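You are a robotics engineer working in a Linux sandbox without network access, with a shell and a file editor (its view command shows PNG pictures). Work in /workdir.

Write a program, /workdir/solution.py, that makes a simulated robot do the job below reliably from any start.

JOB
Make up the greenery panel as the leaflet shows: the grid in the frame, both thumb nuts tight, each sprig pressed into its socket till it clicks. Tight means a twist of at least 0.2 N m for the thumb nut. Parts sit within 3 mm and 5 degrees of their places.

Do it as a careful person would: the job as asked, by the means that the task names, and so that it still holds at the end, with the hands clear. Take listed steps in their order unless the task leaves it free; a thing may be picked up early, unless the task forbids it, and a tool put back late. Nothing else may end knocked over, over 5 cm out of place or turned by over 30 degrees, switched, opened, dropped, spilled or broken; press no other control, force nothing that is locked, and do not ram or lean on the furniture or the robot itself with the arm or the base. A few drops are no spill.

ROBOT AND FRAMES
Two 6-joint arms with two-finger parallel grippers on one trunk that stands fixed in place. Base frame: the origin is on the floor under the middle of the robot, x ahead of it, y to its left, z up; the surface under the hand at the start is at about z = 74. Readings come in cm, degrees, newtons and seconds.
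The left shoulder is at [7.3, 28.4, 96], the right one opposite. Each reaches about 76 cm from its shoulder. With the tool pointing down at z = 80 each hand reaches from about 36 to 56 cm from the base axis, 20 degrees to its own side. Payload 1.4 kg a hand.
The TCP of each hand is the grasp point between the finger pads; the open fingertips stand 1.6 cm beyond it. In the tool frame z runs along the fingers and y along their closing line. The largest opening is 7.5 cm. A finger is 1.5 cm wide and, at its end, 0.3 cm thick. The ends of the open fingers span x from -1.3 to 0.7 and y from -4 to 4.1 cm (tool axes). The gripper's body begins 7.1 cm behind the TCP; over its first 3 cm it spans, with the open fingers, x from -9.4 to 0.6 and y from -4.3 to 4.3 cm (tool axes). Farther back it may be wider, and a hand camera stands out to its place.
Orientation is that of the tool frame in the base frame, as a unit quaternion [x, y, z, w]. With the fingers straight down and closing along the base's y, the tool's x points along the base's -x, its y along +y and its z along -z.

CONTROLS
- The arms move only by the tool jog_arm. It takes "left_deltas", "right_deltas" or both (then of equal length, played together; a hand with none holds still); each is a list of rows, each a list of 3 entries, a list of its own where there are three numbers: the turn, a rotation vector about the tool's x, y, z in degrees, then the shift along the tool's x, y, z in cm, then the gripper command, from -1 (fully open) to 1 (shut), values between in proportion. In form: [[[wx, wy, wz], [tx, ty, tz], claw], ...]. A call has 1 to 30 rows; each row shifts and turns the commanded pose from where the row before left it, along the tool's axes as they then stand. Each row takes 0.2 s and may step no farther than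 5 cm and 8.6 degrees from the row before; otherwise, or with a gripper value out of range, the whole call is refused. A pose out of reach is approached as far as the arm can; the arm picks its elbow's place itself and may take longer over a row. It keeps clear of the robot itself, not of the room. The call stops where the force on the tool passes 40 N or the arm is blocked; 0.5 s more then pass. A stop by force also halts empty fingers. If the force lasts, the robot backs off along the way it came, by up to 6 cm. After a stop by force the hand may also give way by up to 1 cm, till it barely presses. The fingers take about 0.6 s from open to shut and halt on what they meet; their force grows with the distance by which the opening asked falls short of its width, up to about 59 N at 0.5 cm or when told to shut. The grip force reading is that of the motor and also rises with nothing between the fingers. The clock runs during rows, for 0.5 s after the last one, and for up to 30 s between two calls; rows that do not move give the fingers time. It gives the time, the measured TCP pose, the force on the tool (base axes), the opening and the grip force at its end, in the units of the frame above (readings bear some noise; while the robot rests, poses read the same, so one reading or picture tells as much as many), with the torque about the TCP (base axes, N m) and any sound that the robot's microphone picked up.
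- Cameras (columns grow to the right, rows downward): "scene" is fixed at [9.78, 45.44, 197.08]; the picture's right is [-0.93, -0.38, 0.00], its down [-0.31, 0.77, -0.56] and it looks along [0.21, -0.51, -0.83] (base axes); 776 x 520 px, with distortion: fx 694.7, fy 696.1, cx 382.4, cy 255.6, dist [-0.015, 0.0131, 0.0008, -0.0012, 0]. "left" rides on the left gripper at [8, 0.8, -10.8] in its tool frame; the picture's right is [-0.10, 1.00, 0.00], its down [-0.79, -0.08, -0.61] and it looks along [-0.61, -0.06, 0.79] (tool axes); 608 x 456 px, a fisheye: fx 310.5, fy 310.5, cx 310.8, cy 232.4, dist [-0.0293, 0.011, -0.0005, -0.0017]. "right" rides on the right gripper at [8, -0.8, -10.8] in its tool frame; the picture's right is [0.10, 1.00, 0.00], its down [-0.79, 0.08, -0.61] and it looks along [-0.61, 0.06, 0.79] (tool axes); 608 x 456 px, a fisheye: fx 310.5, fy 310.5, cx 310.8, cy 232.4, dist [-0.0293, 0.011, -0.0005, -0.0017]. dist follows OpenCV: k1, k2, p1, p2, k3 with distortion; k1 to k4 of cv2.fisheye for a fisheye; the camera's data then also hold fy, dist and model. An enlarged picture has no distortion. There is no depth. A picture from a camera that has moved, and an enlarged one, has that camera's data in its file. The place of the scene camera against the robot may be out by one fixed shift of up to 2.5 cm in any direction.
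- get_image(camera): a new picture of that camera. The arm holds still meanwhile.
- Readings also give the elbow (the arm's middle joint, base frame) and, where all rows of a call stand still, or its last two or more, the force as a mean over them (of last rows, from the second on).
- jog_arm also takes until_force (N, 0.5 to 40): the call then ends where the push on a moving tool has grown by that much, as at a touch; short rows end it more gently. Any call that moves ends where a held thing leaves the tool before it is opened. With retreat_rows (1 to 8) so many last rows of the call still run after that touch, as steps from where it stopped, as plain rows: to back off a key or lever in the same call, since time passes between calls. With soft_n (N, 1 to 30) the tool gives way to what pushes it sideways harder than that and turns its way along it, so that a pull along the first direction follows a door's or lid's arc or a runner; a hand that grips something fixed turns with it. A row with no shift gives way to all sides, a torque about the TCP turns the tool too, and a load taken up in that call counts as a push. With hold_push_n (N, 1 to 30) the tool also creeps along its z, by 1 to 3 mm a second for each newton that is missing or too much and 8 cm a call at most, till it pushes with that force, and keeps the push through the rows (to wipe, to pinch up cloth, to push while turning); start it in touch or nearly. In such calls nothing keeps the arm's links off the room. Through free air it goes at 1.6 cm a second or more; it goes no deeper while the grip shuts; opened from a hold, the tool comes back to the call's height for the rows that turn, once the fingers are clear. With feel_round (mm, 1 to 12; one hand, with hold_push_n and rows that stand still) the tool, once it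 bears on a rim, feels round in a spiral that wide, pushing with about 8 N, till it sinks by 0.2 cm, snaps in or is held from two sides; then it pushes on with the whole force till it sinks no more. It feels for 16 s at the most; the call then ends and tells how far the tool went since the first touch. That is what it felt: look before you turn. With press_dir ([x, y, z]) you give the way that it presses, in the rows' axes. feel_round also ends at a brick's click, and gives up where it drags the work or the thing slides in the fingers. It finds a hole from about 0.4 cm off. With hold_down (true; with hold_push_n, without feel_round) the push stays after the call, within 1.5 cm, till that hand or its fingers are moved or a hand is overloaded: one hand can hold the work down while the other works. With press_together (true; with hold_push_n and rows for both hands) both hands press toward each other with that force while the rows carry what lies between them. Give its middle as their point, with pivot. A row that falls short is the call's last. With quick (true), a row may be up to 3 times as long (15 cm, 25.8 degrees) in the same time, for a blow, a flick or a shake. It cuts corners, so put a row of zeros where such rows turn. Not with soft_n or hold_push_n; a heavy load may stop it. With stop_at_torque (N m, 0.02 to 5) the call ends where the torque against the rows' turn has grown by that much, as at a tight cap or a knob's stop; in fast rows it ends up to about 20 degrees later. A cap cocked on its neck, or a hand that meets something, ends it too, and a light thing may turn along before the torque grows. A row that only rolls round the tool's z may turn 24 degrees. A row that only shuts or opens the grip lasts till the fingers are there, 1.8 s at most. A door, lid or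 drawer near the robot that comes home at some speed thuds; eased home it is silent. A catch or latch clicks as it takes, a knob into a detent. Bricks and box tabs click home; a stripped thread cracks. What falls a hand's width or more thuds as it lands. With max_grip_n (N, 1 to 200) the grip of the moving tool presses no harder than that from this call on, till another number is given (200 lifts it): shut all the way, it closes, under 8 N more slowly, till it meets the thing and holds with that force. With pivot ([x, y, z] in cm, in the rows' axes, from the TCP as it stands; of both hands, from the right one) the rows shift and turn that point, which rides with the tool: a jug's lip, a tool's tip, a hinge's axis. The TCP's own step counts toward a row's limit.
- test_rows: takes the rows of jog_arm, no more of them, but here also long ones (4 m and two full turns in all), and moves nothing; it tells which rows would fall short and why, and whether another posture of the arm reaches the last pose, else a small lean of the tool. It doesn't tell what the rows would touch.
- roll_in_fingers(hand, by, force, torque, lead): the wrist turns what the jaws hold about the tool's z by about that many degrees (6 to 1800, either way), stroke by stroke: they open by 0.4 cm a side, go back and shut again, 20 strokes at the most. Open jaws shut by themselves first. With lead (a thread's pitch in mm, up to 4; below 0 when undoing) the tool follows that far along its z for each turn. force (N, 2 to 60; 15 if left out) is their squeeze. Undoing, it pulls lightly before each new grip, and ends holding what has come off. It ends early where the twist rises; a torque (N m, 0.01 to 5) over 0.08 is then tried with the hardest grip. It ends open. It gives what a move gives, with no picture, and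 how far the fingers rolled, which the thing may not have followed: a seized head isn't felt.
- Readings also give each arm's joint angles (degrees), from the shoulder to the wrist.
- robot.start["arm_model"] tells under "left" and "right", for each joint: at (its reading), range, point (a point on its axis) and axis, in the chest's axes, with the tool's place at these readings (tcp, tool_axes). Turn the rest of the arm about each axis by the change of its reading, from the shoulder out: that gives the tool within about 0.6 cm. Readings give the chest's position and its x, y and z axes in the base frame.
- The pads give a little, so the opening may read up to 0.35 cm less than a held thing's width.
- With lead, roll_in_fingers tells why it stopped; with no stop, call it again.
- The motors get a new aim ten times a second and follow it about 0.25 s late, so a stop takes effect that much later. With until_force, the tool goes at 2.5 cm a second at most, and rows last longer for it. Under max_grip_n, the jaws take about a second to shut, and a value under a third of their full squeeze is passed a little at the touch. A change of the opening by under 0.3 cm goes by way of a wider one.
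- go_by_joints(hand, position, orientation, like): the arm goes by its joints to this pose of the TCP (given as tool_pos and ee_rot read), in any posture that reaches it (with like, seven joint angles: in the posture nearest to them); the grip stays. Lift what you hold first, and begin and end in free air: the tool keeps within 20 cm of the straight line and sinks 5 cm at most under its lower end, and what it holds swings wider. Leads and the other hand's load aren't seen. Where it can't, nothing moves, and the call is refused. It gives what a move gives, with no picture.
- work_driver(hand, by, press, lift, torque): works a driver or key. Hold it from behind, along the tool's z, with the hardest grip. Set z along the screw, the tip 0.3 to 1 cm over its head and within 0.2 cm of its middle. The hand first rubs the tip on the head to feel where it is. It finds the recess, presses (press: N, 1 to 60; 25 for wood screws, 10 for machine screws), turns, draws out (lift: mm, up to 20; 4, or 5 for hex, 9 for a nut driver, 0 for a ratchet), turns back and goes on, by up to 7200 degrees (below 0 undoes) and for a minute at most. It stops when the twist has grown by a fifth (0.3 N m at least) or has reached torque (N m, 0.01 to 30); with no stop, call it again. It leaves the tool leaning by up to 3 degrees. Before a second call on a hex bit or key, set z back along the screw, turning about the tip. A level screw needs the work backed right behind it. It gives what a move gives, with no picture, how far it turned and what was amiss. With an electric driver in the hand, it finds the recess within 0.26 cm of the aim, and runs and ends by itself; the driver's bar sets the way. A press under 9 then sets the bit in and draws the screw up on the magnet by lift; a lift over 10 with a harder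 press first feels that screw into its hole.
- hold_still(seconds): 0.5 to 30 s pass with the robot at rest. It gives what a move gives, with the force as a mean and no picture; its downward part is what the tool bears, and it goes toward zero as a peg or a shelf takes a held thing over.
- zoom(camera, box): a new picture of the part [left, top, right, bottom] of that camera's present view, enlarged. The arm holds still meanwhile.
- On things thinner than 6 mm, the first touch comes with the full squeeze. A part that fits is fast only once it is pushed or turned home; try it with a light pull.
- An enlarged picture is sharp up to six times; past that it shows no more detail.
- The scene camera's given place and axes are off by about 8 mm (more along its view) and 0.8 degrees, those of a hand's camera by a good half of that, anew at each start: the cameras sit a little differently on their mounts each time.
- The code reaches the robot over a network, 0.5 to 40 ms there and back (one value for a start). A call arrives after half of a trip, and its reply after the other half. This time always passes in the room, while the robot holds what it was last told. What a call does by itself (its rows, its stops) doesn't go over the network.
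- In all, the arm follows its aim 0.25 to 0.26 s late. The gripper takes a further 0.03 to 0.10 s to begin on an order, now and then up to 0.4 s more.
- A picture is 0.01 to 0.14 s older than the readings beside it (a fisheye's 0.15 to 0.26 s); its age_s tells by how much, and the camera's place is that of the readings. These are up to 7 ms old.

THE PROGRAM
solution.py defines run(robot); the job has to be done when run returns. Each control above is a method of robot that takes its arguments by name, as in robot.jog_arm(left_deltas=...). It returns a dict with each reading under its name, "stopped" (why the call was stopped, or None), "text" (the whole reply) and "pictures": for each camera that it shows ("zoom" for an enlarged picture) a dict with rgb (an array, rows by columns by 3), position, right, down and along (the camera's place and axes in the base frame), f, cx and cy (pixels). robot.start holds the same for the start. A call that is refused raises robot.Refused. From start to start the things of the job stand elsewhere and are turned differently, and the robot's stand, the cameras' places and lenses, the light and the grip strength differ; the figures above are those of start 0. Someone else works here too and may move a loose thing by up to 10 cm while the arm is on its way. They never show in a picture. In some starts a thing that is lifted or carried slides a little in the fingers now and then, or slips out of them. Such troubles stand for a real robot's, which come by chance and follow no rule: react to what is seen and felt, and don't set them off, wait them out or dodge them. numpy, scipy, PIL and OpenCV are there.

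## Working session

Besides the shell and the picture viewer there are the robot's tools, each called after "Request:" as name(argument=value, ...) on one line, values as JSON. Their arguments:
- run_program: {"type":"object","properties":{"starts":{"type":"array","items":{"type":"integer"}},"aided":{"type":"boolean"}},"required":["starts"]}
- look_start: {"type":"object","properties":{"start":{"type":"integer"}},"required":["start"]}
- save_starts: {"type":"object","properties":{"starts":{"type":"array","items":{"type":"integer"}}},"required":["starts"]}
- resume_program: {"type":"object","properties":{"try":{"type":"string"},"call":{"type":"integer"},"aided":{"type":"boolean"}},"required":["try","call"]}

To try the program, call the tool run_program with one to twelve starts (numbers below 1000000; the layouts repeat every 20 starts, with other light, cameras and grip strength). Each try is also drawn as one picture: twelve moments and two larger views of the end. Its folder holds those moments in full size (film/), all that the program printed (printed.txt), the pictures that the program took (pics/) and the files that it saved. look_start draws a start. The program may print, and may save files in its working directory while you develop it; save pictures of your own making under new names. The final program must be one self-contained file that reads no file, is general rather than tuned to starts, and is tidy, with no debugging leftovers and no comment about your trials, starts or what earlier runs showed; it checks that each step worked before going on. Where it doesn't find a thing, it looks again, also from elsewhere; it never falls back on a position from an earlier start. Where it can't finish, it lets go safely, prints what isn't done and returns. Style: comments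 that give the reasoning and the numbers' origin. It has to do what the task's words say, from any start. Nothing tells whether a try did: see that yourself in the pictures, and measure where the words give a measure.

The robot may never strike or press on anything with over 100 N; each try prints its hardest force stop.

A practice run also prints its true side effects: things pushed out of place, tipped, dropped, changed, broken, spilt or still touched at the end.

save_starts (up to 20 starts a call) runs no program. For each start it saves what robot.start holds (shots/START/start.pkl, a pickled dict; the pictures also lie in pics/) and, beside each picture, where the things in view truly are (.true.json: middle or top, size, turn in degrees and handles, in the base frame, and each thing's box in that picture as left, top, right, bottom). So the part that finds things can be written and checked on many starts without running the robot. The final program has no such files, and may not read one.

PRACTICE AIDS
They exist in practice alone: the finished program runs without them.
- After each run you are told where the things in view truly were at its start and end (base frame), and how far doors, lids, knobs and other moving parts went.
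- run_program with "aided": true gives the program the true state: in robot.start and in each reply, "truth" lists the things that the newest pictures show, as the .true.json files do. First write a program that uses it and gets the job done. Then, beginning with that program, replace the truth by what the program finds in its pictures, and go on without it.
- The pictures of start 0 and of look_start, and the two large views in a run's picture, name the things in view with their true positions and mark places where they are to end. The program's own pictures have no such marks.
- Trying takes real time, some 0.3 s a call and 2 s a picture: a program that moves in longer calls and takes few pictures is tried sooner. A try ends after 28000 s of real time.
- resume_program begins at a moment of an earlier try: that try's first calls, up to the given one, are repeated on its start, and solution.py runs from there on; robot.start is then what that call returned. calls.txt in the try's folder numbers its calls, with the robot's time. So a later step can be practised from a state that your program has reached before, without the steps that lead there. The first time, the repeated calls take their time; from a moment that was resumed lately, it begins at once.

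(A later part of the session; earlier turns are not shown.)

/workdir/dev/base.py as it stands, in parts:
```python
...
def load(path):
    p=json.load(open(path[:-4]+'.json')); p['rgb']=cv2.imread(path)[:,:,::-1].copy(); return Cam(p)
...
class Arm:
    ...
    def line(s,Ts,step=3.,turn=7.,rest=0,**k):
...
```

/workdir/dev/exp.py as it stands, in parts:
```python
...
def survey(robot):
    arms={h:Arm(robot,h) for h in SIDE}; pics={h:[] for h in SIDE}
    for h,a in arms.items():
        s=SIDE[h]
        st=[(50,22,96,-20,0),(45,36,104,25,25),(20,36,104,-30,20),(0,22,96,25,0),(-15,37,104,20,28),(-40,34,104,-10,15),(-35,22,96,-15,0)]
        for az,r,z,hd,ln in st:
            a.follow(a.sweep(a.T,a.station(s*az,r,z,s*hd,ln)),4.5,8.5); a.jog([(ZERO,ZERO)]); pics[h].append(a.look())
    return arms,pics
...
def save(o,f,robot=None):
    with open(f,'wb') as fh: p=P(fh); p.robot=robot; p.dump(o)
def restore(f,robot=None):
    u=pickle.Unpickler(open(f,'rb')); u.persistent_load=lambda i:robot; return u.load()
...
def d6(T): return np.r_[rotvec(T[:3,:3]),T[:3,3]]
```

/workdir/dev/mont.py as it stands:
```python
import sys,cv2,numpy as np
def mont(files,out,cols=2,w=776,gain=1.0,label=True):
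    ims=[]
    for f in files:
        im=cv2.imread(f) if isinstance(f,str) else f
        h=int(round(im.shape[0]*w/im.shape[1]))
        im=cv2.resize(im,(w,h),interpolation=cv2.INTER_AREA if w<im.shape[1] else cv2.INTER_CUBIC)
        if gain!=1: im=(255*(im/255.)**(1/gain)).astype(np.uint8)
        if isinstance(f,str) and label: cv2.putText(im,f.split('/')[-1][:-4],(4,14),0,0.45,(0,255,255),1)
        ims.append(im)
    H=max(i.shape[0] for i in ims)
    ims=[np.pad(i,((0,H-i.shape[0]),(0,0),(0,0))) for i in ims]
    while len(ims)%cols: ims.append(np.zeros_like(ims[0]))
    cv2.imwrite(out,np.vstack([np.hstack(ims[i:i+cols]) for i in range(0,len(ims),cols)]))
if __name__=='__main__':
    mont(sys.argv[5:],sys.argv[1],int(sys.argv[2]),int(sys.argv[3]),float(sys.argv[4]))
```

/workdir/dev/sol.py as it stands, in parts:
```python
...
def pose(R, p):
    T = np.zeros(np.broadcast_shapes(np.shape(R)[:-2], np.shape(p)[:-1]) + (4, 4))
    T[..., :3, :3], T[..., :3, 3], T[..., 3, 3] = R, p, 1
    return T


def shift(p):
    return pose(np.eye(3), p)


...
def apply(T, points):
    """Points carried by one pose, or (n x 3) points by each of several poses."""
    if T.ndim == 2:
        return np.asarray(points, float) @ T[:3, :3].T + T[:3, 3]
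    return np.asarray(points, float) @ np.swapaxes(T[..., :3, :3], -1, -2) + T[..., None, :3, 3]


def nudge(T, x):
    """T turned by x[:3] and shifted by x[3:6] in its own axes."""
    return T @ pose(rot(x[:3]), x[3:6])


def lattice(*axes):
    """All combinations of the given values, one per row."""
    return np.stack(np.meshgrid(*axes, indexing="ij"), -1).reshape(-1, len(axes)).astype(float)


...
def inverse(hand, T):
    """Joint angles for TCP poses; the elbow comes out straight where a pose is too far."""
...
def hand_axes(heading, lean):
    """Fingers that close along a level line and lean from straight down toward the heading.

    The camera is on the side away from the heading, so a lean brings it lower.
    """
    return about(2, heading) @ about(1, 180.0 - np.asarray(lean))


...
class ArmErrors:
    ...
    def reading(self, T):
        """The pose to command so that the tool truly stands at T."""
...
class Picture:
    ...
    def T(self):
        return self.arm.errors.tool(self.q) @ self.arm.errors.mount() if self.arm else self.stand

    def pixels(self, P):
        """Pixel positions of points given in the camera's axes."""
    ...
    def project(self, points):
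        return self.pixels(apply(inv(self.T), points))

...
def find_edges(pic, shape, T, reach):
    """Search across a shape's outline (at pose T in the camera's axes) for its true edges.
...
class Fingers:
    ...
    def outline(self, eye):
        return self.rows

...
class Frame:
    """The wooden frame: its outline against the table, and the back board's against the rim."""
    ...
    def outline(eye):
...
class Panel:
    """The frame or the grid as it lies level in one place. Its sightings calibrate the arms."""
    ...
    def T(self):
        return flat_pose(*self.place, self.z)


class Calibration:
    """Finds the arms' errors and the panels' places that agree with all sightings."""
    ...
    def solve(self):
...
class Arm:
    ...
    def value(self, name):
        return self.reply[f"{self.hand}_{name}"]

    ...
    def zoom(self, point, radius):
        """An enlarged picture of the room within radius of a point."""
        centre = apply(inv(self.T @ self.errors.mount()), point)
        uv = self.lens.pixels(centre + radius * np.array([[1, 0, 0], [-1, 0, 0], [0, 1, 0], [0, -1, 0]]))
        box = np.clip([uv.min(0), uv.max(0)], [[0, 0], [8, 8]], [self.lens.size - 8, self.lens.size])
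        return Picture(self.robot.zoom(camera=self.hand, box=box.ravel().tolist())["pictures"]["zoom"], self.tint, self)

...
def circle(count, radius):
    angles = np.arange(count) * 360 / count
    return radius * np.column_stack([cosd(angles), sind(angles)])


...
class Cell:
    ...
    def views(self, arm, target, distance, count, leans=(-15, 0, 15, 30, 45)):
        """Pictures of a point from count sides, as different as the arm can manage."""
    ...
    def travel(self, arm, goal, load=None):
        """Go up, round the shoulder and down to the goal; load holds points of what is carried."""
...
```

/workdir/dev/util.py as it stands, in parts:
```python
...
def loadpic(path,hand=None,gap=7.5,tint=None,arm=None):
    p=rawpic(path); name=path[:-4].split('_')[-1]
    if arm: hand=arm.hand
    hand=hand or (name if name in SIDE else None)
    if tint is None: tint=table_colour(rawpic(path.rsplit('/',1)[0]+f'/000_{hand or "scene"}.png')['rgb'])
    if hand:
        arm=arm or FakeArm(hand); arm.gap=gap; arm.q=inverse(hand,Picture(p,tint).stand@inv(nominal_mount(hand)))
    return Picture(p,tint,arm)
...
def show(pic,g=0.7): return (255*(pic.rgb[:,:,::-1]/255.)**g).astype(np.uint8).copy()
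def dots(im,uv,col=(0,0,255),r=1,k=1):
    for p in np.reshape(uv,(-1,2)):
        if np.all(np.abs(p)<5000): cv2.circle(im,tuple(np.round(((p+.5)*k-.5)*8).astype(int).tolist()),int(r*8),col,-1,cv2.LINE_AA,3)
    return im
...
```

Request:
run_program(starts=[1,8,5])

```text
start 1: the program ran to its end; ended at 121 s after 104 calls; force stops 0; side effects: none; picture: runs/007_start1/film.png
truly, at the start (base frame, cm): lattice grid middle [36.9, 7.1, 74.9], turned -143.0 degrees; thumb nut middle [21.0, -45.9, 75.0], turned 174.0 degrees; thumb nut middle [57.3, -31.0, 75.0], turned -90.0 degrees; boxwood sprig middle [34.5, -58.0, 76.7], turned -152.0 degrees; purple flower sprig middle [36.0, -43.3, 76.8], turned -135.0 degrees; yellow grass sprig middle [26.7, -44.7, 77.1], turned -90.0 degrees; boxwood sprig middle [58.2, -58.5, 76.7], turned 65.0 degrees; yellow grass sprig middle [42.9, -51.3, 77.1], turned -90.0 degrees; white flower sprig middle [25.8, -20.1, 76.7], turned 79.0 degrees; yellow grass sprig middle [64.7, -45.8, 76.7], turned -45.0 degrees; boxwood sprig middle [26.7, -51.3, 77.1], turned -90.0 degrees; yellow grass sprig middle [27.1, -28.3, 76.7], turned -141.0 degrees; purple flower sprig middle [49.4, -59.2, 76.7], turned 111.0 degrees; boxwood sprig middle [55.8, -42.7, 76.7], turned 60.0 degrees; sprig holder middle [40.2, -48.0, 74.8], turned -90.0 degrees; wall frame middle [44.2, -23.0, 75.3], turned -90.0 degrees
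truly, at the end (base frame, cm): lattice grid middle [44.2, -23.1, 75.8], turned -90.0 degrees; thumb nut middle [21.0, -45.9, 75.0], turned 174.0 degrees; thumb nut middle [57.3, -31.0, 75.0], turned -90.0 degrees; boxwood sprig middle [34.5, -58.0, 76.7], turned -152.0 degrees; purple flower sprig middle [36.0, -43.3, 76.8], turned -135.0 degrees; yellow grass sprig middle [26.7, -44.7, 77.1], turned -90.0 degrees; boxwood sprig middle [58.2, -58.5, 76.7], turned 65.0 degrees; yellow grass sprig middle [42.9, -51.3, 77.1], turned -90.0 degrees; white flower sprig middle [25.8, -20.1, 76.7], turned 79.0 degrees; yellow grass sprig middle [64.7, -45.8, 76.7], turned -45.0 degrees; boxwood sprig middle [26.7, -51.3, 77.1], turned -90.0 degrees; yellow grass sprig middle [27.1, -28.3, 76.7], turned -141.0 degrees; purple flower sprig middle [49.4, -59.2, 76.7], turned 111.0 degrees; boxwood sprig middle [55.8, -42.7, 76.7], turned 60.0 degrees; wall frame middle [44.2, -23.0, 75.3], turned -90.0 degrees; brown box right lid wing middle [27.5, 39.9, 74.1], turned to 0.0 degrees (shut 90.0, open 0.0)
truly, parts that move: brown box lid flap turns from 90 (shut) to 0 (open) degrees: 0 at the start, 0 to 0 on the way, 0 at the end; brown box right lid wing turns from 90 (shut) to 0 (open) degrees: 0 at the start, 0 to 0 on the way, 0 at the end; brown box lid turns from 90 (shut) to 0 (open) degrees: 0 at the start, 0 to 0 on the way, 0 at the end; brown box back wall turns from 90 (shut) to 0 (open) degrees: -0 at the start, -0 to -0 on the way, -0 at the end; brown box right back ear turns from 90 (shut) to 0 (open) degrees: 0 at the start, 0 to 0 on the way, 0 at the end
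0.03599999999999253 right [-0.    0.    2.14] [ 0. -0. -1.]
frame (233, 0.84, array([-0.1 , -0.02,  0.12,  0.02, -0.06,  0.15]))
frame (236, 0.75, array([ 0.87,  0.04,  0.  , -0.46, -0.04, -0.14]))
frame (225, 0.82, array([ 0.58,  0.08,  0.07, -0.01, -0.35,  0.15]))
frame (166, 0.62, array([-0.36,  0.07,  0.86, -0.02, -0.  , -0.17]))
grid 406 0.93 [0.2  0.13 0.25 0.15 0.44 0.06]
down t 91.5 p [36.68  8.23 76.17] F [0.8, -0.3, 0.7] M [-0.01, 0.0, 0.01] gap 3.02 0.1 | right joints allow a turn about the tool's z of: [10.0, -220.0]
shut t 92.8 p [36.69  8.26 76.17] F [0.09, -0.02, 1.72] M [-0.14, 0.09, 0.01] gap 1.1 58.9 | right joints allow a turn about the tool's z of: [10.0, -220.0]
up t 94.9 p [36.67  8.27 78.77] F [0.13, -0.29, -1.34] M [0.0, -0.02, -0.02] gap 1.1 59.3 | right joints allow a turn about the tool's z of: [10.0, -80.0]
held 345 0.85 [ 0.13  0.4   0.07 -0.   -0.04  0.01]
held 293 0.73 [ 0.15  0.28  0.08 -0.   -0.02  0.02]
frame (168, 0.6, array([ 0.03, -0.15,  0.23,  0.18,  0.04,  0.12]))
False
held 293 0.73 [ 0.25  0.3  -0.04 -0.    0.    0.05]
frame None
False
held 306 0.76 [ 0.21  0.25  0.01 -0.   -0.01  0.03]
[-0.06 -0.08  0.14 -0.04 -0.11  2.54]
hover t 111.8 p [ 44.87 -22.19  79.45] F [-1.52, -0.23, 0.12] M [-0.01, -0.01, 0.0] gap 1.1 58.9 | right joints allow a turn about the tool's z of: [110.0, -130.0]
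lower t 115.2 p [ 44.71 -22.21  76.9 ] F [-1.4, 0.5, 2.0] M [-0.18, 0.11, -0.01] gap 1.1 59.2 | right joints allow a turn about the tool's z of: [110.0, -130.0]
held 254 0.63 [ 0.34  0.45 -0.17  0.01 -0.04  0.01]
seat 316 0.71 [0.07 0.43 0.06 0.05 0.1  0.05]

start 8: the program ran to its end; ended at 120 s after 107 calls; force stops 0; side effects: none; picture: runs/007_start8/film.png
truly, at the start (base frame, cm): lattice grid middle [47.7, 14.0, 74.9], turned 156.0 degrees; thumb nut middle [28.2, -7.3, 75.0], turned 143.0 degrees; thumb nut middle [32.5, -15.7, 75.0], turned -112.0 degrees; boxwood sprig middle [35.8, -52.1, 76.7], turned -176.0 degrees; purple flower sprig middle [47.9, -39.7, 77.1], turned -90.0 degrees; yellow grass sprig middle [52.6, -55.3, 76.7], turned -6.0 degrees; boxwood sprig middle [60.7, -55.1, 76.7], turned 123.0 degrees; yellow grass sprig middle [26.1, -42.2, 76.7], turned -70.0 degrees; white flower sprig middle [32.7, -30.8, 76.8], turned 150.0 degrees; yellow grass sprig middle [64.6, -42.6, 76.7], turned 86.0 degrees; boxwood sprig middle [28.8, -51.1, 76.7], turned -125.0 degrees; yellow grass sprig middle [30.2, -27.6, 76.7], turned -23.0 degrees; purple flower sprig middle [44.1, -54.6, 76.7], turned -55.0 degrees; boxwood sprig middle [63.1, -24.5, 76.7], turned -167.0 degrees; sprig holder middle [45.2, -43.0, 74.8], turned -90.0 degrees; wall frame middle [49.2, -18.0, 75.3], turned -90.0 degrees
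truly, at the end (base frame, cm): lattice grid middle [49.2, -18.0, 75.8], turned 90.0 degrees; thumb nut middle [28.2, -7.3, 75.0], turned 143.0 degrees; thumb nut middle [32.5, -15.7, 75.0], turned -112.0 degrees; boxwood sprig middle [35.8, -52.1, 76.7], turned -176.0 degrees; purple flower sprig middle [47.9, -39.7, 77.1], turned -90.0 degrees; yellow grass sprig middle [52.6, -55.3, 76.7], turned -6.0 degrees; boxwood sprig middle [60.7, -55.1, 76.7], turned 123.0 degrees; yellow grass sprig middle [26.1, -42.2, 76.7], turned -70.0 degrees; white flower sprig middle [31.8, -30.6, 76.7], turned 152.0 degrees; yellow grass sprig middle [64.6, -42.6, 76.7], turned 86.0 degrees; boxwood sprig middle [28.8, -51.1, 76.7], turned -125.0 degrees; yellow grass sprig middle [30.2, -27.6, 76.8], turned -23.0 degrees; purple flower sprig middle [44.1, -54.6, 76.7], turned -55.0 degrees; boxwood sprig middle [63.1, -24.5, 76.7], turned -167.0 degrees; wall frame middle [49.2, -18.0, 75.3], turned -90.0 degrees; brown box right lid wing middle [32.5, 44.9, 74.1], turned to 0.0 degrees (shut 90.0, open 0.0)
truly, parts that move: brown box lid flap turns from 90 (shut) to 0 (open) degrees: 0 at the start, 0 to 0 on the way, 0 at the end; brown box right lid wing turns from 90 (shut) to 0 (open) degrees: 0 at the start, 0 to 0 on the way, 0 at the end; brown box right back ear turns from 90 (shut) to 0 (open) degrees: 0 at the start, 0 to 0 on the way, 0 at the end
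2.054131286144143 right [-0.    0.5   2.28] [ 0.   -0.5  -0.87]
frame (230, 0.83, array([-0.68, -0.59,  0.21,  0.15, -0.07,  0.43]))
frame (272, 0.87, array([-0.61,  0.11, -0.17, -0.14, -0.37,  0.28]))
frame (232, 0.87, array([-0.78, -0.32,  0.05,  0.13, -0.54,  0.47]))
frame (275, 0.95, array([-0.21,  0.05,  0.09,  0.24,  0.  ,  0.07]))
grid 386 0.93 [-0.37 -0.25  0.14  0.01 -0.04  0.11]
down t 90.8 p [47.84 13.32 76.33] F [-4.3, -4.3, 0.1] M [-0.01, -0.02, 0.02] gap 3.0 0.0 | right joints allow a turn about the tool's z of: [140.0, -100.0]
shut t 92.1 p [47.74 13.14 76.06] F [-0.17, 0.23, 0.05] M [0.04, 0.02, 0.01] gap 1.13 53.2 | right joints allow a turn about the tool's z of: [140.0, -100.0]
up t 94.1 p [47.67 13.1  78.9 ] F [-0.64, -0.29, -1.37] M [0.02, -0.01, 0.01] gap 1.13 52.9 | right joints allow a turn about the tool's z of: [140.0, -100.0]
held 345 0.85 [-0.4  -0.06 -0.08  0.01 -0.21  0.4 ]
held 301 0.74 [-0.54 -0.19  0.05  0.01 -0.22  0.38]
frame None
False
held 293 0.72 [-0.34 -0.18  0.16 -0.   -0.16  0.4 ]
frame None
False
held 303 0.75 [-0.36 -0.22  0.19  0.01 -0.16  0.41]
[-0.1  -0.07  0.    0.08  0.02  2.4 ]
hover t 110.5 p [ 48.58 -18.3   79.07] F [0.36, -0.04, -0.33] M [-0.02, 0.04, -0.01] gap 1.13 52.9 | right joints allow a turn about the tool's z of: [100.0, -130.0]
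lower t 113.9 p [ 48.58 -18.48  76.68] F [-0.6, 0.7, 0.9] M [-0.01, 0.06, -0.01] gap 1.13 52.9 | right joints allow a turn about the tool's z of: [100.0, -130.0]
held 253 0.62 [-0.45 -0.24  0.03  0.01 -0.18  0.4 ]
seat 291 0.62 [ 0.14 -0.06 -0.04  0.16  0.08  0.04]

start 5: the program crashed; ended at 125 s after 107 calls; force stops 0; side effects: none; picture: runs/007_start5/film.png
truly, at the start (base frame, cm): lattice grid middle [40.8, 16.5, 74.9], turned -1.0 degrees; thumb nut middle [24.3, 3.8, 75.0], turned 56.0 degrees; thumb nut middle [26.3, -12.1, 75.0], turned -153.0 degrees; boxwood sprig middle [32.1, -41.3, 77.1], turned -90.0 degrees; purple flower sprig middle [27.9, -19.9, 76.7], turned 27.0 degrees; yellow grass sprig middle [27.0, -49.9, 76.7], turned -20.0 degrees; boxwood sprig middle [62.0, -45.2, 76.7], turned 88.0 degrees; yellow grass sprig middle [42.7, -43.6, 76.7], turned -54.0 degrees; white flower sprig middle [37.5, -34.7, 77.1], turned -90.0 degrees; yellow grass sprig middle [56.5, -36.2, 76.7], turned 168.0 degrees; boxwood sprig middle [24.0, -29.7, 76.7], turned 170.0 degrees; yellow grass sprig middle [34.1, -49.7, 76.7], turned 66.0 degrees; purple flower sprig middle [32.1, -34.7, 77.1], turned -90.0 degrees; boxwood sprig middle [44.9, -32.1, 76.7], turned -112.0 degrees; sprig holder middle [40.2, -38.0, 74.8], turned -90.0 degrees; wall frame middle [44.2, -13.0, 75.3], turned -90.0 degrees
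truly, at the end (base frame, cm): lattice grid middle [44.9, -12.8, 77.6], turned -90.0 degrees; thumb nut middle [24.3, 3.8, 75.0], turned 56.0 degrees; thumb nut middle [26.3, -12.1, 75.0], turned -153.0 degrees; boxwood sprig middle [32.1, -41.3, 77.1], turned -90.0 degrees; purple flower sprig middle [27.9, -19.9, 76.7], turned 27.0 degrees; yellow grass sprig middle [27.0, -49.9, 76.7], turned -20.0 degrees; boxwood sprig middle [62.0, -45.2, 76.7], turned 88.0 degrees; yellow grass sprig middle [42.7, -43.6, 76.7], turned -54.0 degrees; white flower sprig middle [37.5, -34.7, 77.1], turned -90.0 degrees; yellow grass sprig middle [56.5, -36.2, 76.7], turned 168.0 degrees; boxwood sprig middle [24.0, -29.7, 76.7], turned 170.0 degrees; yellow grass sprig middle [34.1, -49.7, 76.7], turned 66.0 degrees; purple flower sprig middle [32.1, -34.7, 77.1], turned -90.0 degrees; boxwood sprig middle [44.9, -32.1, 76.7], turned -112.0 degrees; wall frame middle [44.2, -13.0, 75.3], turned -90.0 degrees; brown box right lid wing middle [27.5, 49.9, 74.1], turned to 0.0 degrees (shut 90.0, open 0.0)
truly, parts that move: brown box lid flap turns from 90 (shut) to 0 (open) degrees: 0 at the start, 0 to 0 on the way, 0 at the end; brown box right lid wing turns from 90 (shut) to 0 (open) degrees: 0 at the start, 0 to 0 on the way, 0 at the end
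2.0359999999999925 right [-0.   -0.5   2.28] [ 0.    0.5  -0.87]
frame (230, 0.84, array([-0.44, -0.13,  0.08,  0.11, -0.1 ,  0.07]))
frame (235, 0.76, array([ 1.13,  0.28,  0.2 , -0.45,  0.04, -0.11]))
frame (207, 0.76, array([ 0.51,  0.05, -0.27, -0.03, -0.18,  0.13]))
frame (262, 0.92, array([-0.28,  0.01,  0.19,  0.39, -0.15,  0.06]))
grid 391 0.92 [ 0.61  0.45  0.38 -0.07  0.18 -0.  ]
down t 95.2 p [41.04 15.28 76.47] F [-0.5, -0.3, -0.5] M [0.01, -0.01, -0.03] gap 3.03 0.2 | right joints allow a turn about the tool's z of: [150.0, -80.0]
shut t 96.6 p [40.98 15.18 76.38] F [2.56, 3.07, -0.09] M [-0.04, 0.09, -0.02] gap 1.1 56.1 | right joints allow a turn about the tool's z of: [150.0, -80.0]
up t 98.7 p [41.06 14.95 79.29] F [-0.65, -0.24, -1.5] M [0.02, -0.01, -0.02] gap 1.1 55.7 | right joints allow a turn about the tool's z of: [150.0, -80.0]
held 364 0.87 [ 0.15  0.71  0.1  -0.01 -0.2  -0.15]
held 306 0.73 [ 0.23  0.53  0.19 -0.   -0.18 -0.16]
frame (145, 0.61, array([-0.06, -0.01, -0.18, -0.03, -0.08, -0.07]))
False
held 294 0.7 [ 0.07  0.39  0.22  0.   -0.19 -0.15]
frame None
False
held 292 0.7 [ 0.08  0.26  0.23  0.01 -0.2  -0.15]
[ 0.28  0.05  0.07 -0.09  0.12  2.55]
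hover t 116.7 p [ 43.59 -14.04  79.77] F [-1.26, -0.85, -0.64] M [0.01, 0.0, 0.01] gap 1.1 56.0 | right joints allow a turn about the tool's z of: [90.0, -150.0]
lower t 119.3 p [ 44.03 -14.    78.89] F [2.4, 0.3, 1.3] M [-0.09, -0.01, 0.01] gap 1.1 55.9 | right joints allow a turn about the tool's z of: [90.0, -150.0] stopped in row 9 (right hand): the force on the tool changed by as much as was asked; the commanded pose now lies on the row's line, as far along as the tool got
held 285 0.68 [ 0.18  0.15  0.24  0.01 -0.2  -0.15]
Traceback (most recent call last):
  File "solution.py", line 28, in run
    f=fit_panel(p,Grid,J.frame.T@seat); print('seat',f.count,round(f.support,2),d6(inv(J.frame.T@seat)@f.T))
                                                     ^^^^^^^
AttributeError: 'NoneType' object has no attribute 'count'
```

```bash
cd /workdir; tail -3 runs/007_start1/calls.txt | cut -c1-200; cat > solution.py <<'E'
import sys; sys.path.insert(0,'/workdir/dev')
from exp import *
def run(robot):
    J=restore('/workdir/runs/007_start1/job.pkl',robot); arm=J.arms[1]
    log=[]
    for lean,xy in ((0,(0,0)),(28,(8,5))):
        J.travel(arm,pose(hand_axes(10,lean),J.frame.T[:3,3]+[*xy,10]))
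        C=arm.reading.copy()
        def go(d,n=1):
            nonlocal C
            m=np.array(d,float)@C[:3,:3]; arm.jog([(ZERO,m/n)]*n); C=C@shift(m)
            log.append((arm.reply['time_s'],inverse('right',C),arm.q,C[:3,3],arm.reading[:3,3],arm.value('wrist_force'),arm.value('moment')))
        for k in range(4): go(ZERO,3)
        for ax in range(3):
            e=np.eye(3)[ax]
            for s in (1,-1):
                for k in range(8): go(e*s*.1)
                for k in range(3): go(ZERO,4)
        for s in (1,-1,1,-1):
            go([0,0,3*s],6)
            for k in range(3): go(ZERO,2)
    pickle.dump(log,open('log.pkl','wb'))
E
```

```text
102 119.9 s jog_arm
103 120.7 s jog_arm
104 120.7 s get_image
```

Request:
resume_program(try="007_start1", call=103)

```text
start 1: the program ran to its end; ended at 286 s after 176 calls; force stops 0; side effects: none; picture: runs/008_start1/film.png
truly, at the start (base frame, cm): lattice grid middle [36.9, 7.1, 74.9], turned -143.0 degrees; thumb nut middle [21.0, -45.9, 75.0], turned 174.0 degrees; thumb nut middle [57.3, -31.0, 75.0], turned -90.0 degrees; boxwood sprig middle [34.5, -58.0, 76.7], turned -152.0 degrees; purple flower sprig middle [36.0, -43.3, 76.8], turned -135.0 degrees; yellow grass sprig middle [26.7, -44.7, 77.1], turned -90.0 degrees; boxwood sprig middle [58.2, -58.5, 76.7], turned 65.0 degrees; yellow grass sprig middle [42.9, -51.3, 77.1], turned -90.0 degrees; white flower sprig middle [25.8, -20.1, 76.7], turned 79.0 degrees; yellow grass sprig middle [64.7, -45.8, 76.7], turned -45.0 degrees; boxwood sprig middle [26.7, -51.3, 77.1], turned -90.0 degrees; yellow grass sprig middle [27.1, -28.3, 76.7], turned -141.0 degrees; purple flower sprig middle [49.4, -59.2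, 76.7], turned 111.0 degrees; boxwood sprig middle [55.8, -42.7, 76.7], turned 60.0 degrees; sprig holder middle [40.2, -48.0, 74.8], turned -90.0 degrees; wall frame middle [44.2, -23.0, 75.3], turned -90.0 degrees
truly, at the end (base frame, cm): lattice grid middle [44.2, -23.1, 75.8], turned -90.0 degrees; thumb nut middle [21.0, -45.9, 75.0], turned 174.0 degrees; thumb nut middle [57.3, -31.0, 75.0], turned -90.0 degrees; boxwood sprig middle [34.5, -58.0, 76.7], turned -152.0 degrees; purple flower sprig middle [36.0, -43.3, 76.8], turned -135.0 degrees; yellow grass sprig middle [26.7, -44.7, 77.1], turned -90.0 degrees; boxwood sprig middle [58.2, -58.5, 76.7], turned 65.0 degrees; yellow grass sprig middle [42.9, -51.3, 77.1], turned -90.0 degrees; white flower sprig middle [25.8, -20.1, 76.7], turned 79.0 degrees; yellow grass sprig middle [64.7, -45.8, 76.7], turned -45.0 degrees; boxwood sprig middle [26.7, -51.3, 77.1], turned -90.0 degrees; yellow grass sprig middle [27.1, -28.3, 76.7], turned -141.0 degrees; purple flower sprig middle [49.4, -59.2, 76.7], turned 111.0 degrees; boxwood sprig middle [55.8, -42.7, 76.7], turned 60.0 degrees; wall frame middle [44.2, -23.0, 75.3], turned -90.0 degrees; leaflet middle [72.9, -10.9, 87.3], turned -86.0 degrees
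truly, parts that move: brown box lid flap turns from 90 (shut) to 0 (open) degrees: 0 at the start, 0 to 0 on the way, 0 at the end; brown box right lid wing turns from 90 (shut) to 0 (open) degrees: 0 at the start, 0 to 0 on the way, 0 at the end; brown box lid turns from 90 (shut) to 0 (open) degrees: 0 at the start, 0 to 0 on the way, 0 at the end; brown box back wall turns from 90 (shut) to 0 (open) degrees: -0 at the start, -0 to -0 on the way, -0 at the end; brown box right back ear turns from 90 (shut) to 0 (open) degrees: 0 at the start, 0 to 0 on the way, 0 at the end
```

```bash
cd /workdir/dev; cat >> util.py <<'E'
def plot(series,w=1500,h=260,title=''):
    Y=np.array(series,float); lo,hi=Y.min(),Y.max(); im=np.full((h,w,3),255,np.uint8)
    cols=[(0,0,220),(0,160,0),(220,0,0),(0,160,220),(200,0,200),(0,0,0)]
    for v in np.linspace(lo,hi,5):
        y=int(h-12-(v-lo)/(hi-lo+1e-9)*(h-24)); cv2.line(im,(0,y),(w,y),(220,220,220)); cv2.putText(im,f'{v:.2f}',(0,y),0,.4,(0,0,0))
    for k,y in enumerate(Y):
        P=np.c_[np.linspace(45,w-5,len(y)),h-12-(y-lo)/(hi-lo+1e-9)*(h-24)].astype(np.int32); cv2.polylines(im,[P],False,cols[k%6],1,cv2.LINE_AA)
    cv2.putText(im,title,(60,14),0,.5,(0,0,0)); return im
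E
cat > t4.py <<'E'
from exp import *
L=pickle.load(open('/workdir/runs/008_start1/log.pkl','rb')); t,qc,q,pc,p,F,M=[np.array(c) for c in zip(*L)]; n=len(L)//2
def z(a,b): return np.r_[a[:n]-b[0],a[n:]-b[n]]
mont([plot(np.c_[z(p,pc),z(pc,pc)].T,title='pos, cmd'),plot((p-pc).T,title='pos err'),plot((q-qc).T,title='q err'),plot(z(q,qc).T.clip(-2,2),title='q'),plot(F.T,title='F')],'/workdir/view/a.png',1,1500)
E
python3 t4.py
```

```text
(no output)
```

View /workdir/view/a.png

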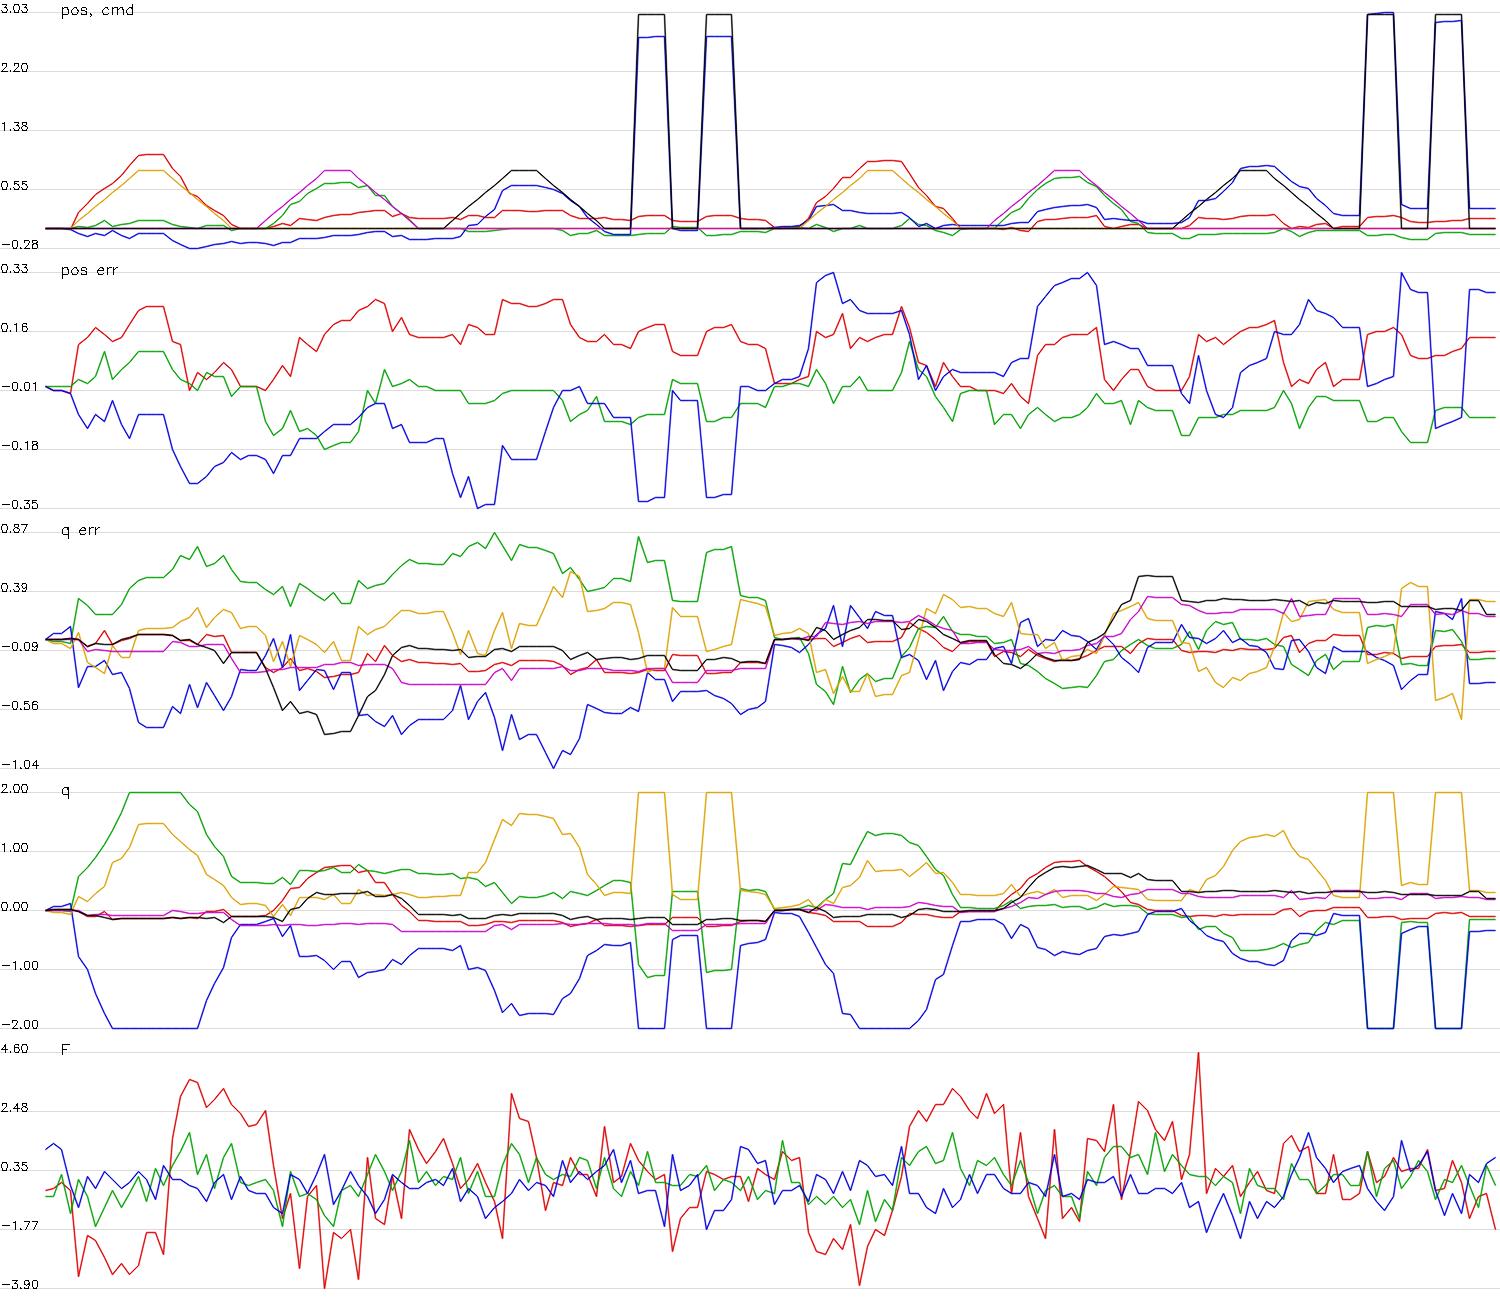

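```bash
cd /workdir/dev; cat > t4.py <<'E'
from exp import *
R='/workdir/runs/007_start5'
J,pics=restore(R+'/survey.pkl'); arm=J.arms[1]
F=sorted(glob.glob(R+'/pics/*right.png'))[8:]; ims=[]
for f in F[:4]+F[7:8]:
    p=loadpic(f,arm=arm,gap=7.5 if f in F[:4] else 1.1)
    ft=Fit([p],Frame,lambda x:nudge(J.frame.T,x),[3,3,3,2,2,2],(.8,.5,.3,.2)); T=inv(p.T)@ft.T; im=show(p)
    print(d6(inv(J.frame.T)@ft.T),np.sqrt(np.diag(ft.covariance)))
    dots(im,p.pixels(apply(T,Frame.outline(inv(T)[:3,3])[:,0])),r=.7)
    P,N,_=find_edges(p,Frame,T,0.2); ok=abs((apply(T,P)*N).sum(1))<.08; dots(im,p.pixels(apply(T,P[ok])),(0,255,0),r=.9)
    dots(im,p.pixels(apply(T,lattice([11.3,-11.3],[0],[.8,2.7]))),(255,0,0),r=1)
    ims.append(im[:330])
Z=[cv2.resize(show(loadpic(f,'right')),(304,304)) for f in sorted(glob.glob(R+'/pics/*zoom.png'))]
ims.append(np.hstack(Z))
mont(ims,'/workdir/view/a.png',2,912)
E
python3 t4.py
```

```text
[-0.37 -0.02  0.02  0.03 -0.21  0.08] [0.37 0.34 0.19 0.04 0.03 0.04]
[ 1.03  0.3   0.21 -0.43 -0.07 -0.11] [0.32 0.12 0.14 0.06 0.03 0.03]
[ 0.53  0.15 -0.29 -0.09 -0.25  0.12] [0.45 0.41 0.15 0.05 0.03 0.03]
[-0.29  0.07  0.11  0.37 -0.26  0.05] [0.13 0.25 0.2  0.05 0.03 0.02]
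[ 0.1   0.48  0.04  0.42 -0.34 -0.22] [0.31 0.55 0.37 0.18 0.05 0.04]
```

View /workdir/view/a.png

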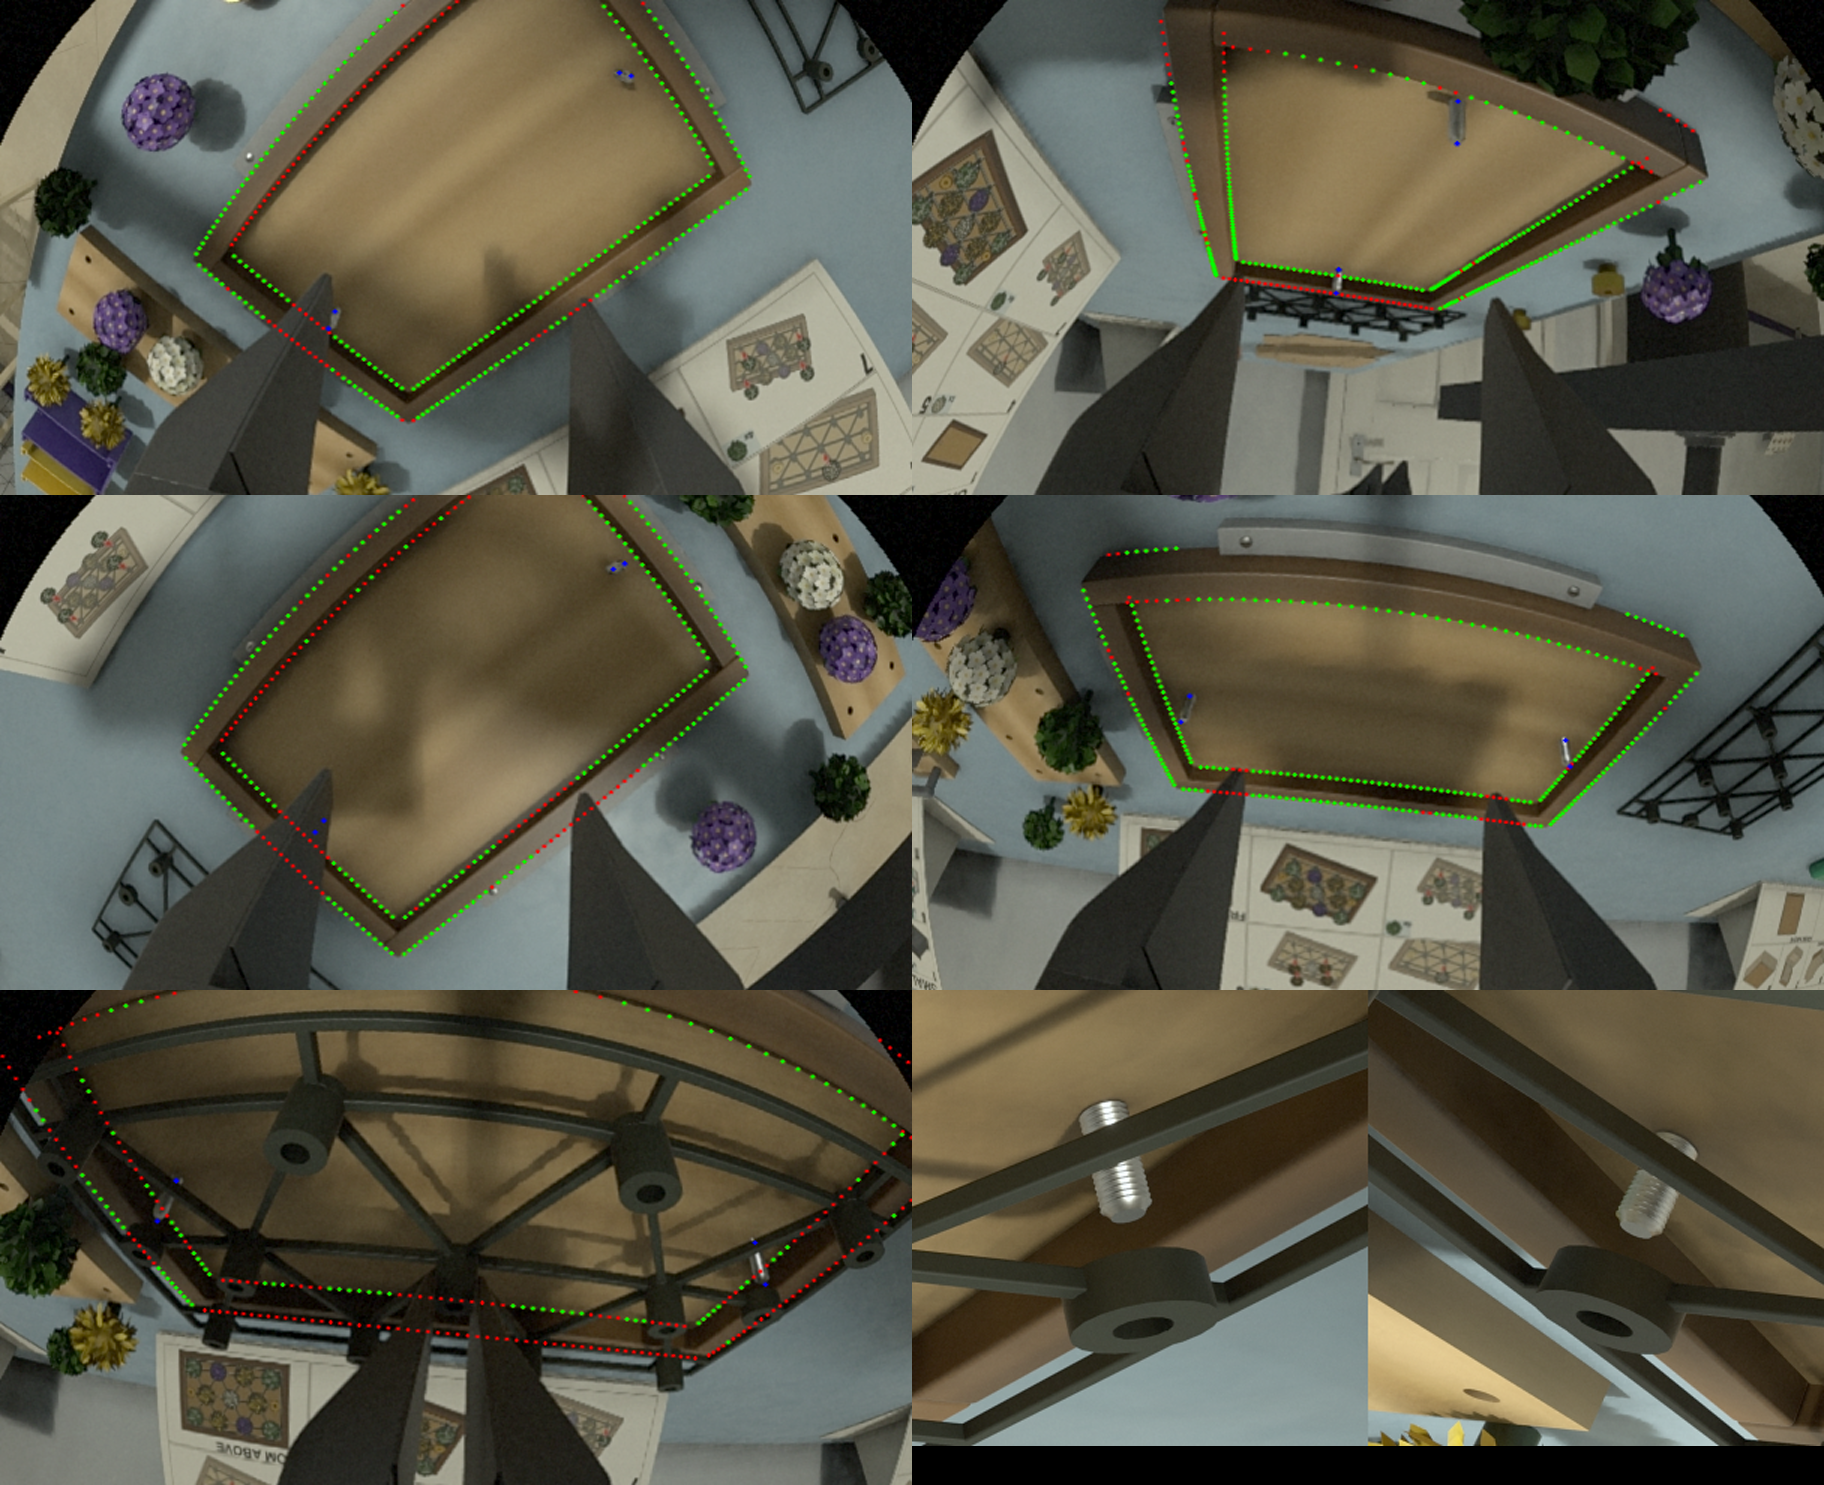

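```bash
cd /workdir; cat > solution.py <<'E'
import sys; sys.path.insert(0,'/workdir/dev')
from exp import *
def run(robot):
    J=restore('/workdir/runs/007_start1/job.pkl',robot); arm=J.arms[1]
    D={'panel':[],'things':[]}
    for d,n in ((33,6),(24,6)):
        for p in J.views(arm,J.frame.T[:3,3],d,n,(-15,0,15,30)):
            D['panel'].append([p]+([arm.zoom(apply(J.frame.T,[sx*STUD_X,0,2]),2.2) for sx in (1,0,-1)] if d==24 else []))
    for t in J.things:
        if t.kind is NUT or t.centre[0]<37 or t.centre[0]>60:
            D['things'].append((t,[(p,arm.zoom(t.centre,4.5)) for p in J.views(arm,t.centre,20,3)]))
    save((J,D),'d.pkl',robot)
E
```

```text
(no output)
```

Request:
resume_program(try="007_start1", call=103)

```text
start 1: the program ran to its end; ended at 294 s after 139 calls; force stops 0; side effects: none; picture: runs/009_start1/film.png
truly, at the start (base frame, cm): lattice grid middle [36.9, 7.1, 74.9], turned -143.0 degrees; thumb nut middle [21.0, -45.9, 75.0], turned 174.0 degrees; thumb nut middle [57.3, -31.0, 75.0], turned -90.0 degrees; boxwood sprig middle [34.5, -58.0, 76.7], turned -152.0 degrees; purple flower sprig middle [36.0, -43.3, 76.8], turned -135.0 degrees; yellow grass sprig middle [26.7, -44.7, 77.1], turned -90.0 degrees; boxwood sprig middle [58.2, -58.5, 76.7], turned 65.0 degrees; yellow grass sprig middle [42.9, -51.3, 77.1], turned -90.0 degrees; white flower sprig middle [25.8, -20.1, 76.7], turned 79.0 degrees; yellow grass sprig middle [64.7, -45.8, 76.7], turned -45.0 degrees; boxwood sprig middle [26.7, -51.3, 77.1], turned -90.0 degrees; yellow grass sprig middle [27.1, -28.3, 76.7], turned -141.0 degrees; purple flower sprig middle [49.4, -59.2, 76.7], turned 111.0 degrees; boxwood sprig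 middle [55.8, -42.7, 76.7], turned 60.0 degrees; sprig holder middle [40.2, -48.0, 74.8], turned -90.0 degrees; wall frame middle [44.2, -23.0, 75.3], turned -90.0 degrees
truly, at the end (base frame, cm): lattice grid middle [44.2, -23.1, 75.8], turned -90.0 degrees; thumb nut middle [21.0, -45.9, 75.0], turned 174.0 degrees; thumb nut middle [57.3, -31.0, 75.0], turned -90.0 degrees; boxwood sprig middle [34.5, -58.0, 76.7], turned -152.0 degrees; purple flower sprig middle [36.0, -43.3, 76.8], turned -135.0 degrees; yellow grass sprig middle [26.7, -44.7, 77.1], turned -90.0 degrees; boxwood sprig middle [58.2, -58.5, 76.7], turned 65.0 degrees; yellow grass sprig middle [42.9, -51.3, 77.1], turned -90.0 degrees; white flower sprig middle [25.8, -20.1, 76.7], turned 79.0 degrees; yellow grass sprig middle [64.7, -45.8, 76.7], turned -45.0 degrees; boxwood sprig middle [26.7, -51.3, 77.1], turned -90.0 degrees; yellow grass sprig middle [27.1, -28.3, 76.7], turned -141.0 degrees; purple flower sprig middle [49.4, -59.2, 76.7], turned 111.0 degrees; boxwood sprig middle [55.8, -42.7, 76.7], turned 60.0 degrees; sprig holder middle [40.2, -48.0, 74.8], turned -90.0 degrees; brown box right lid wing middle [27.5, 39.9, 74.1], turned to 0.0 degrees (shut 90.0, open 0.0)
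truly, parts that move: brown box right lid wing turns from 90 (shut) to 0 (open) degrees: 0 at the start, 0 to 0 on the way, 0 at the end; brown box right back ear turns from 90 (shut) to 0 (open) degrees: 0 at the start, 0 to 0 on the way, 0 at the end
```

```bash
cd /workdir/dev; cat > t4.py <<'E'
from exp import *
J,D=restore('/workdir/runs/009_start1/d.pkl'); arm=J.arms[1]
G=Panel(Grid,J.frame.T,74.9); cal=Calibration(J.arms); V=[]
for e in D['panel']:
    p=e[0]; f=Fit([p],Grid,lambda x:nudge(G.T,x),[3,3,3,2,2,2],(.6,.4,.25,.15)); cal.add(p,G,f); V.append((p,f))
cal.solve()
for (p,f),(q,C,i,w) in zip(V,cal.sightings[arm]): print(f.count,round(f.support,2),d6(inv(G.T)@p.T@C),np.sqrt(np.diag(f.covariance)))
print(arm.errors.values,G.place)
def setd(d):
    sol.FRAME_OUTER=(d[5],d[0]); sol.FRAME_INNER=(d[1],d[2]); sol.FRAME_RIM=d[3]; sol.FRAME_FLOOR=d[4]
d=np.array([9.78,13.0,8.28,2.0,0.9,14.5]); setd(d); X=np.array([0,0,0,0,0,-.9])
for it in range(3):
    E=[]
    for p,f in V:
        T=inv(p.T)@G.T; P,N,_=find_edges(p,Frame,nudge(T,X),0.3); K=np.zeros((len(P),3,6))
        for ax,k in ((1,0),(0,1),(1,2),(0,5)): K[:,ax,k]=np.sign(P[:,ax])*np.isclose(abs(P[:,ax]),d[k])
        K[:,2,3]=np.isclose(P[:,2],d[3]); K[:,2,4]=np.isclose(P[:,2],d[4]); E.append((T,P,N,K))
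    f=lambda x:np.concatenate([(apply(nudge(T,X+np.r_[0,0,x[6:],0]),P+K@x[:6])*N).sum(1) for T,P,N,K in E])
    r=least_squares(f,np.zeros(9),loss='cauchy',f_scale=.04); d=d+r.x[:6]; X[2:5]+=r.x[6:]; setd(d); print(d,X,np.median(abs(r.fun)))
ims=[]
for e in D['panel'][6:]:
    for z,sx in zip(e[1:],(1,0,-1)):
        im=show(z,.55)
        C=[(.95,.8),(.95,0),(.375,.8),(.3,1.65),(.17,1.8)] if sx else [(.7,1.8),(.7,0),(.3,1.8)]
        for r,h in C: dots(im,z.project(apply(G.T,np.c_[circle(24,r)+[sx*11.3,0],np.full(24,h)])),r=1.5)
        ims.append(im[100:500,100:500])
mont(ims,'/workdir/view/a.png',6,300)
save((J,D,G),'/workdir/runs/009_start1/d2.pkl')
E
python3 t4.py
```

```text
284 0.61 [-0.16 -0.16  0.13  0.    0.03 -0.06] [0.22 0.26 0.16 0.02 0.03 0.05]
324 0.73 [ 0.84 -0.17  0.2  -0.03 -0.1   0.04] [0.54 0.34 0.09 0.02 0.01 0.04]
297 0.7 [-0.28  0.44 -0.26  0.07 -0.08  0.03] [0.57 0.35 0.1  0.02 0.01 0.04]
240 0.52 [ 0.06 -0.06 -0.32 -0.14  0.06  0.01] [0.3  0.15 0.11 0.05 0.01 0.04]
267 0.57 [-0.22  0.37  0.08 -0.04 -0.01 -0.06] [0.28 0.19 0.13 0.06 0.04 0.06]
301 0.7 [ 0.42 -0.37 -0.12 -0.21 -0.02  0.04] [0.45 0.26 0.09 0.02 0.01 0.05]
269 0.72 [ 0.51 -0.53  0.2  -0.03 -0.06  0.02] [0.4  0.23 0.1  0.02 0.01 0.04]
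273 0.63 [0.2  0.42 0.25 0.1  0.07 0.01] [0.25 0.16 0.13 0.03 0.02 0.03]
262 0.72 [ 0.05  0.45 -0.2   0.1  -0.11  0.02] [0.49 0.32 0.11 0.02 0.02 0.04]
295 0.65 [-0.36 -0.35  0.3   0.12  0.09 -0.01] [0.23 0.2  0.13 0.02 0.02 0.03]
250 0.59 [-0.15 -0.53 -0.13 -0.11 -0.01 -0.04] [0.25 0.16 0.12 0.03 0.02 0.03]
288 0.71 [-0.15  0.34 -0.13  0.02  0.06  0.01] [0.38 0.25 0.12 0.02 0.01 0.04]
[-0.   -1.05  1.1  -2.97 -1.3  -3.28  0.09 -0.09 -0.25  0.39 -0.19  0.24 -0.    0.   -0.    0.04  0.09 -0.74  0.01 -0.  ] [ 44.79 -22.93  90.64]
[ 9.78 13.06  8.15  2.05  0.78 14.49] [ 0.    0.   -0.16  0.11 -0.03 -0.9 ] 0.04622518386993102
[ 9.78 13.16  8.1   2.06  0.56 14.49] [ 0.    0.   -0.23  0.1  -0.01 -0.9 ] 0.047255385039465914
[ 9.78 13.13  7.92  2.04  0.62 14.5 ] [ 0.    0.   -0.22  0.11 -0.02 -0.9 ] 0.051372411464420065
```

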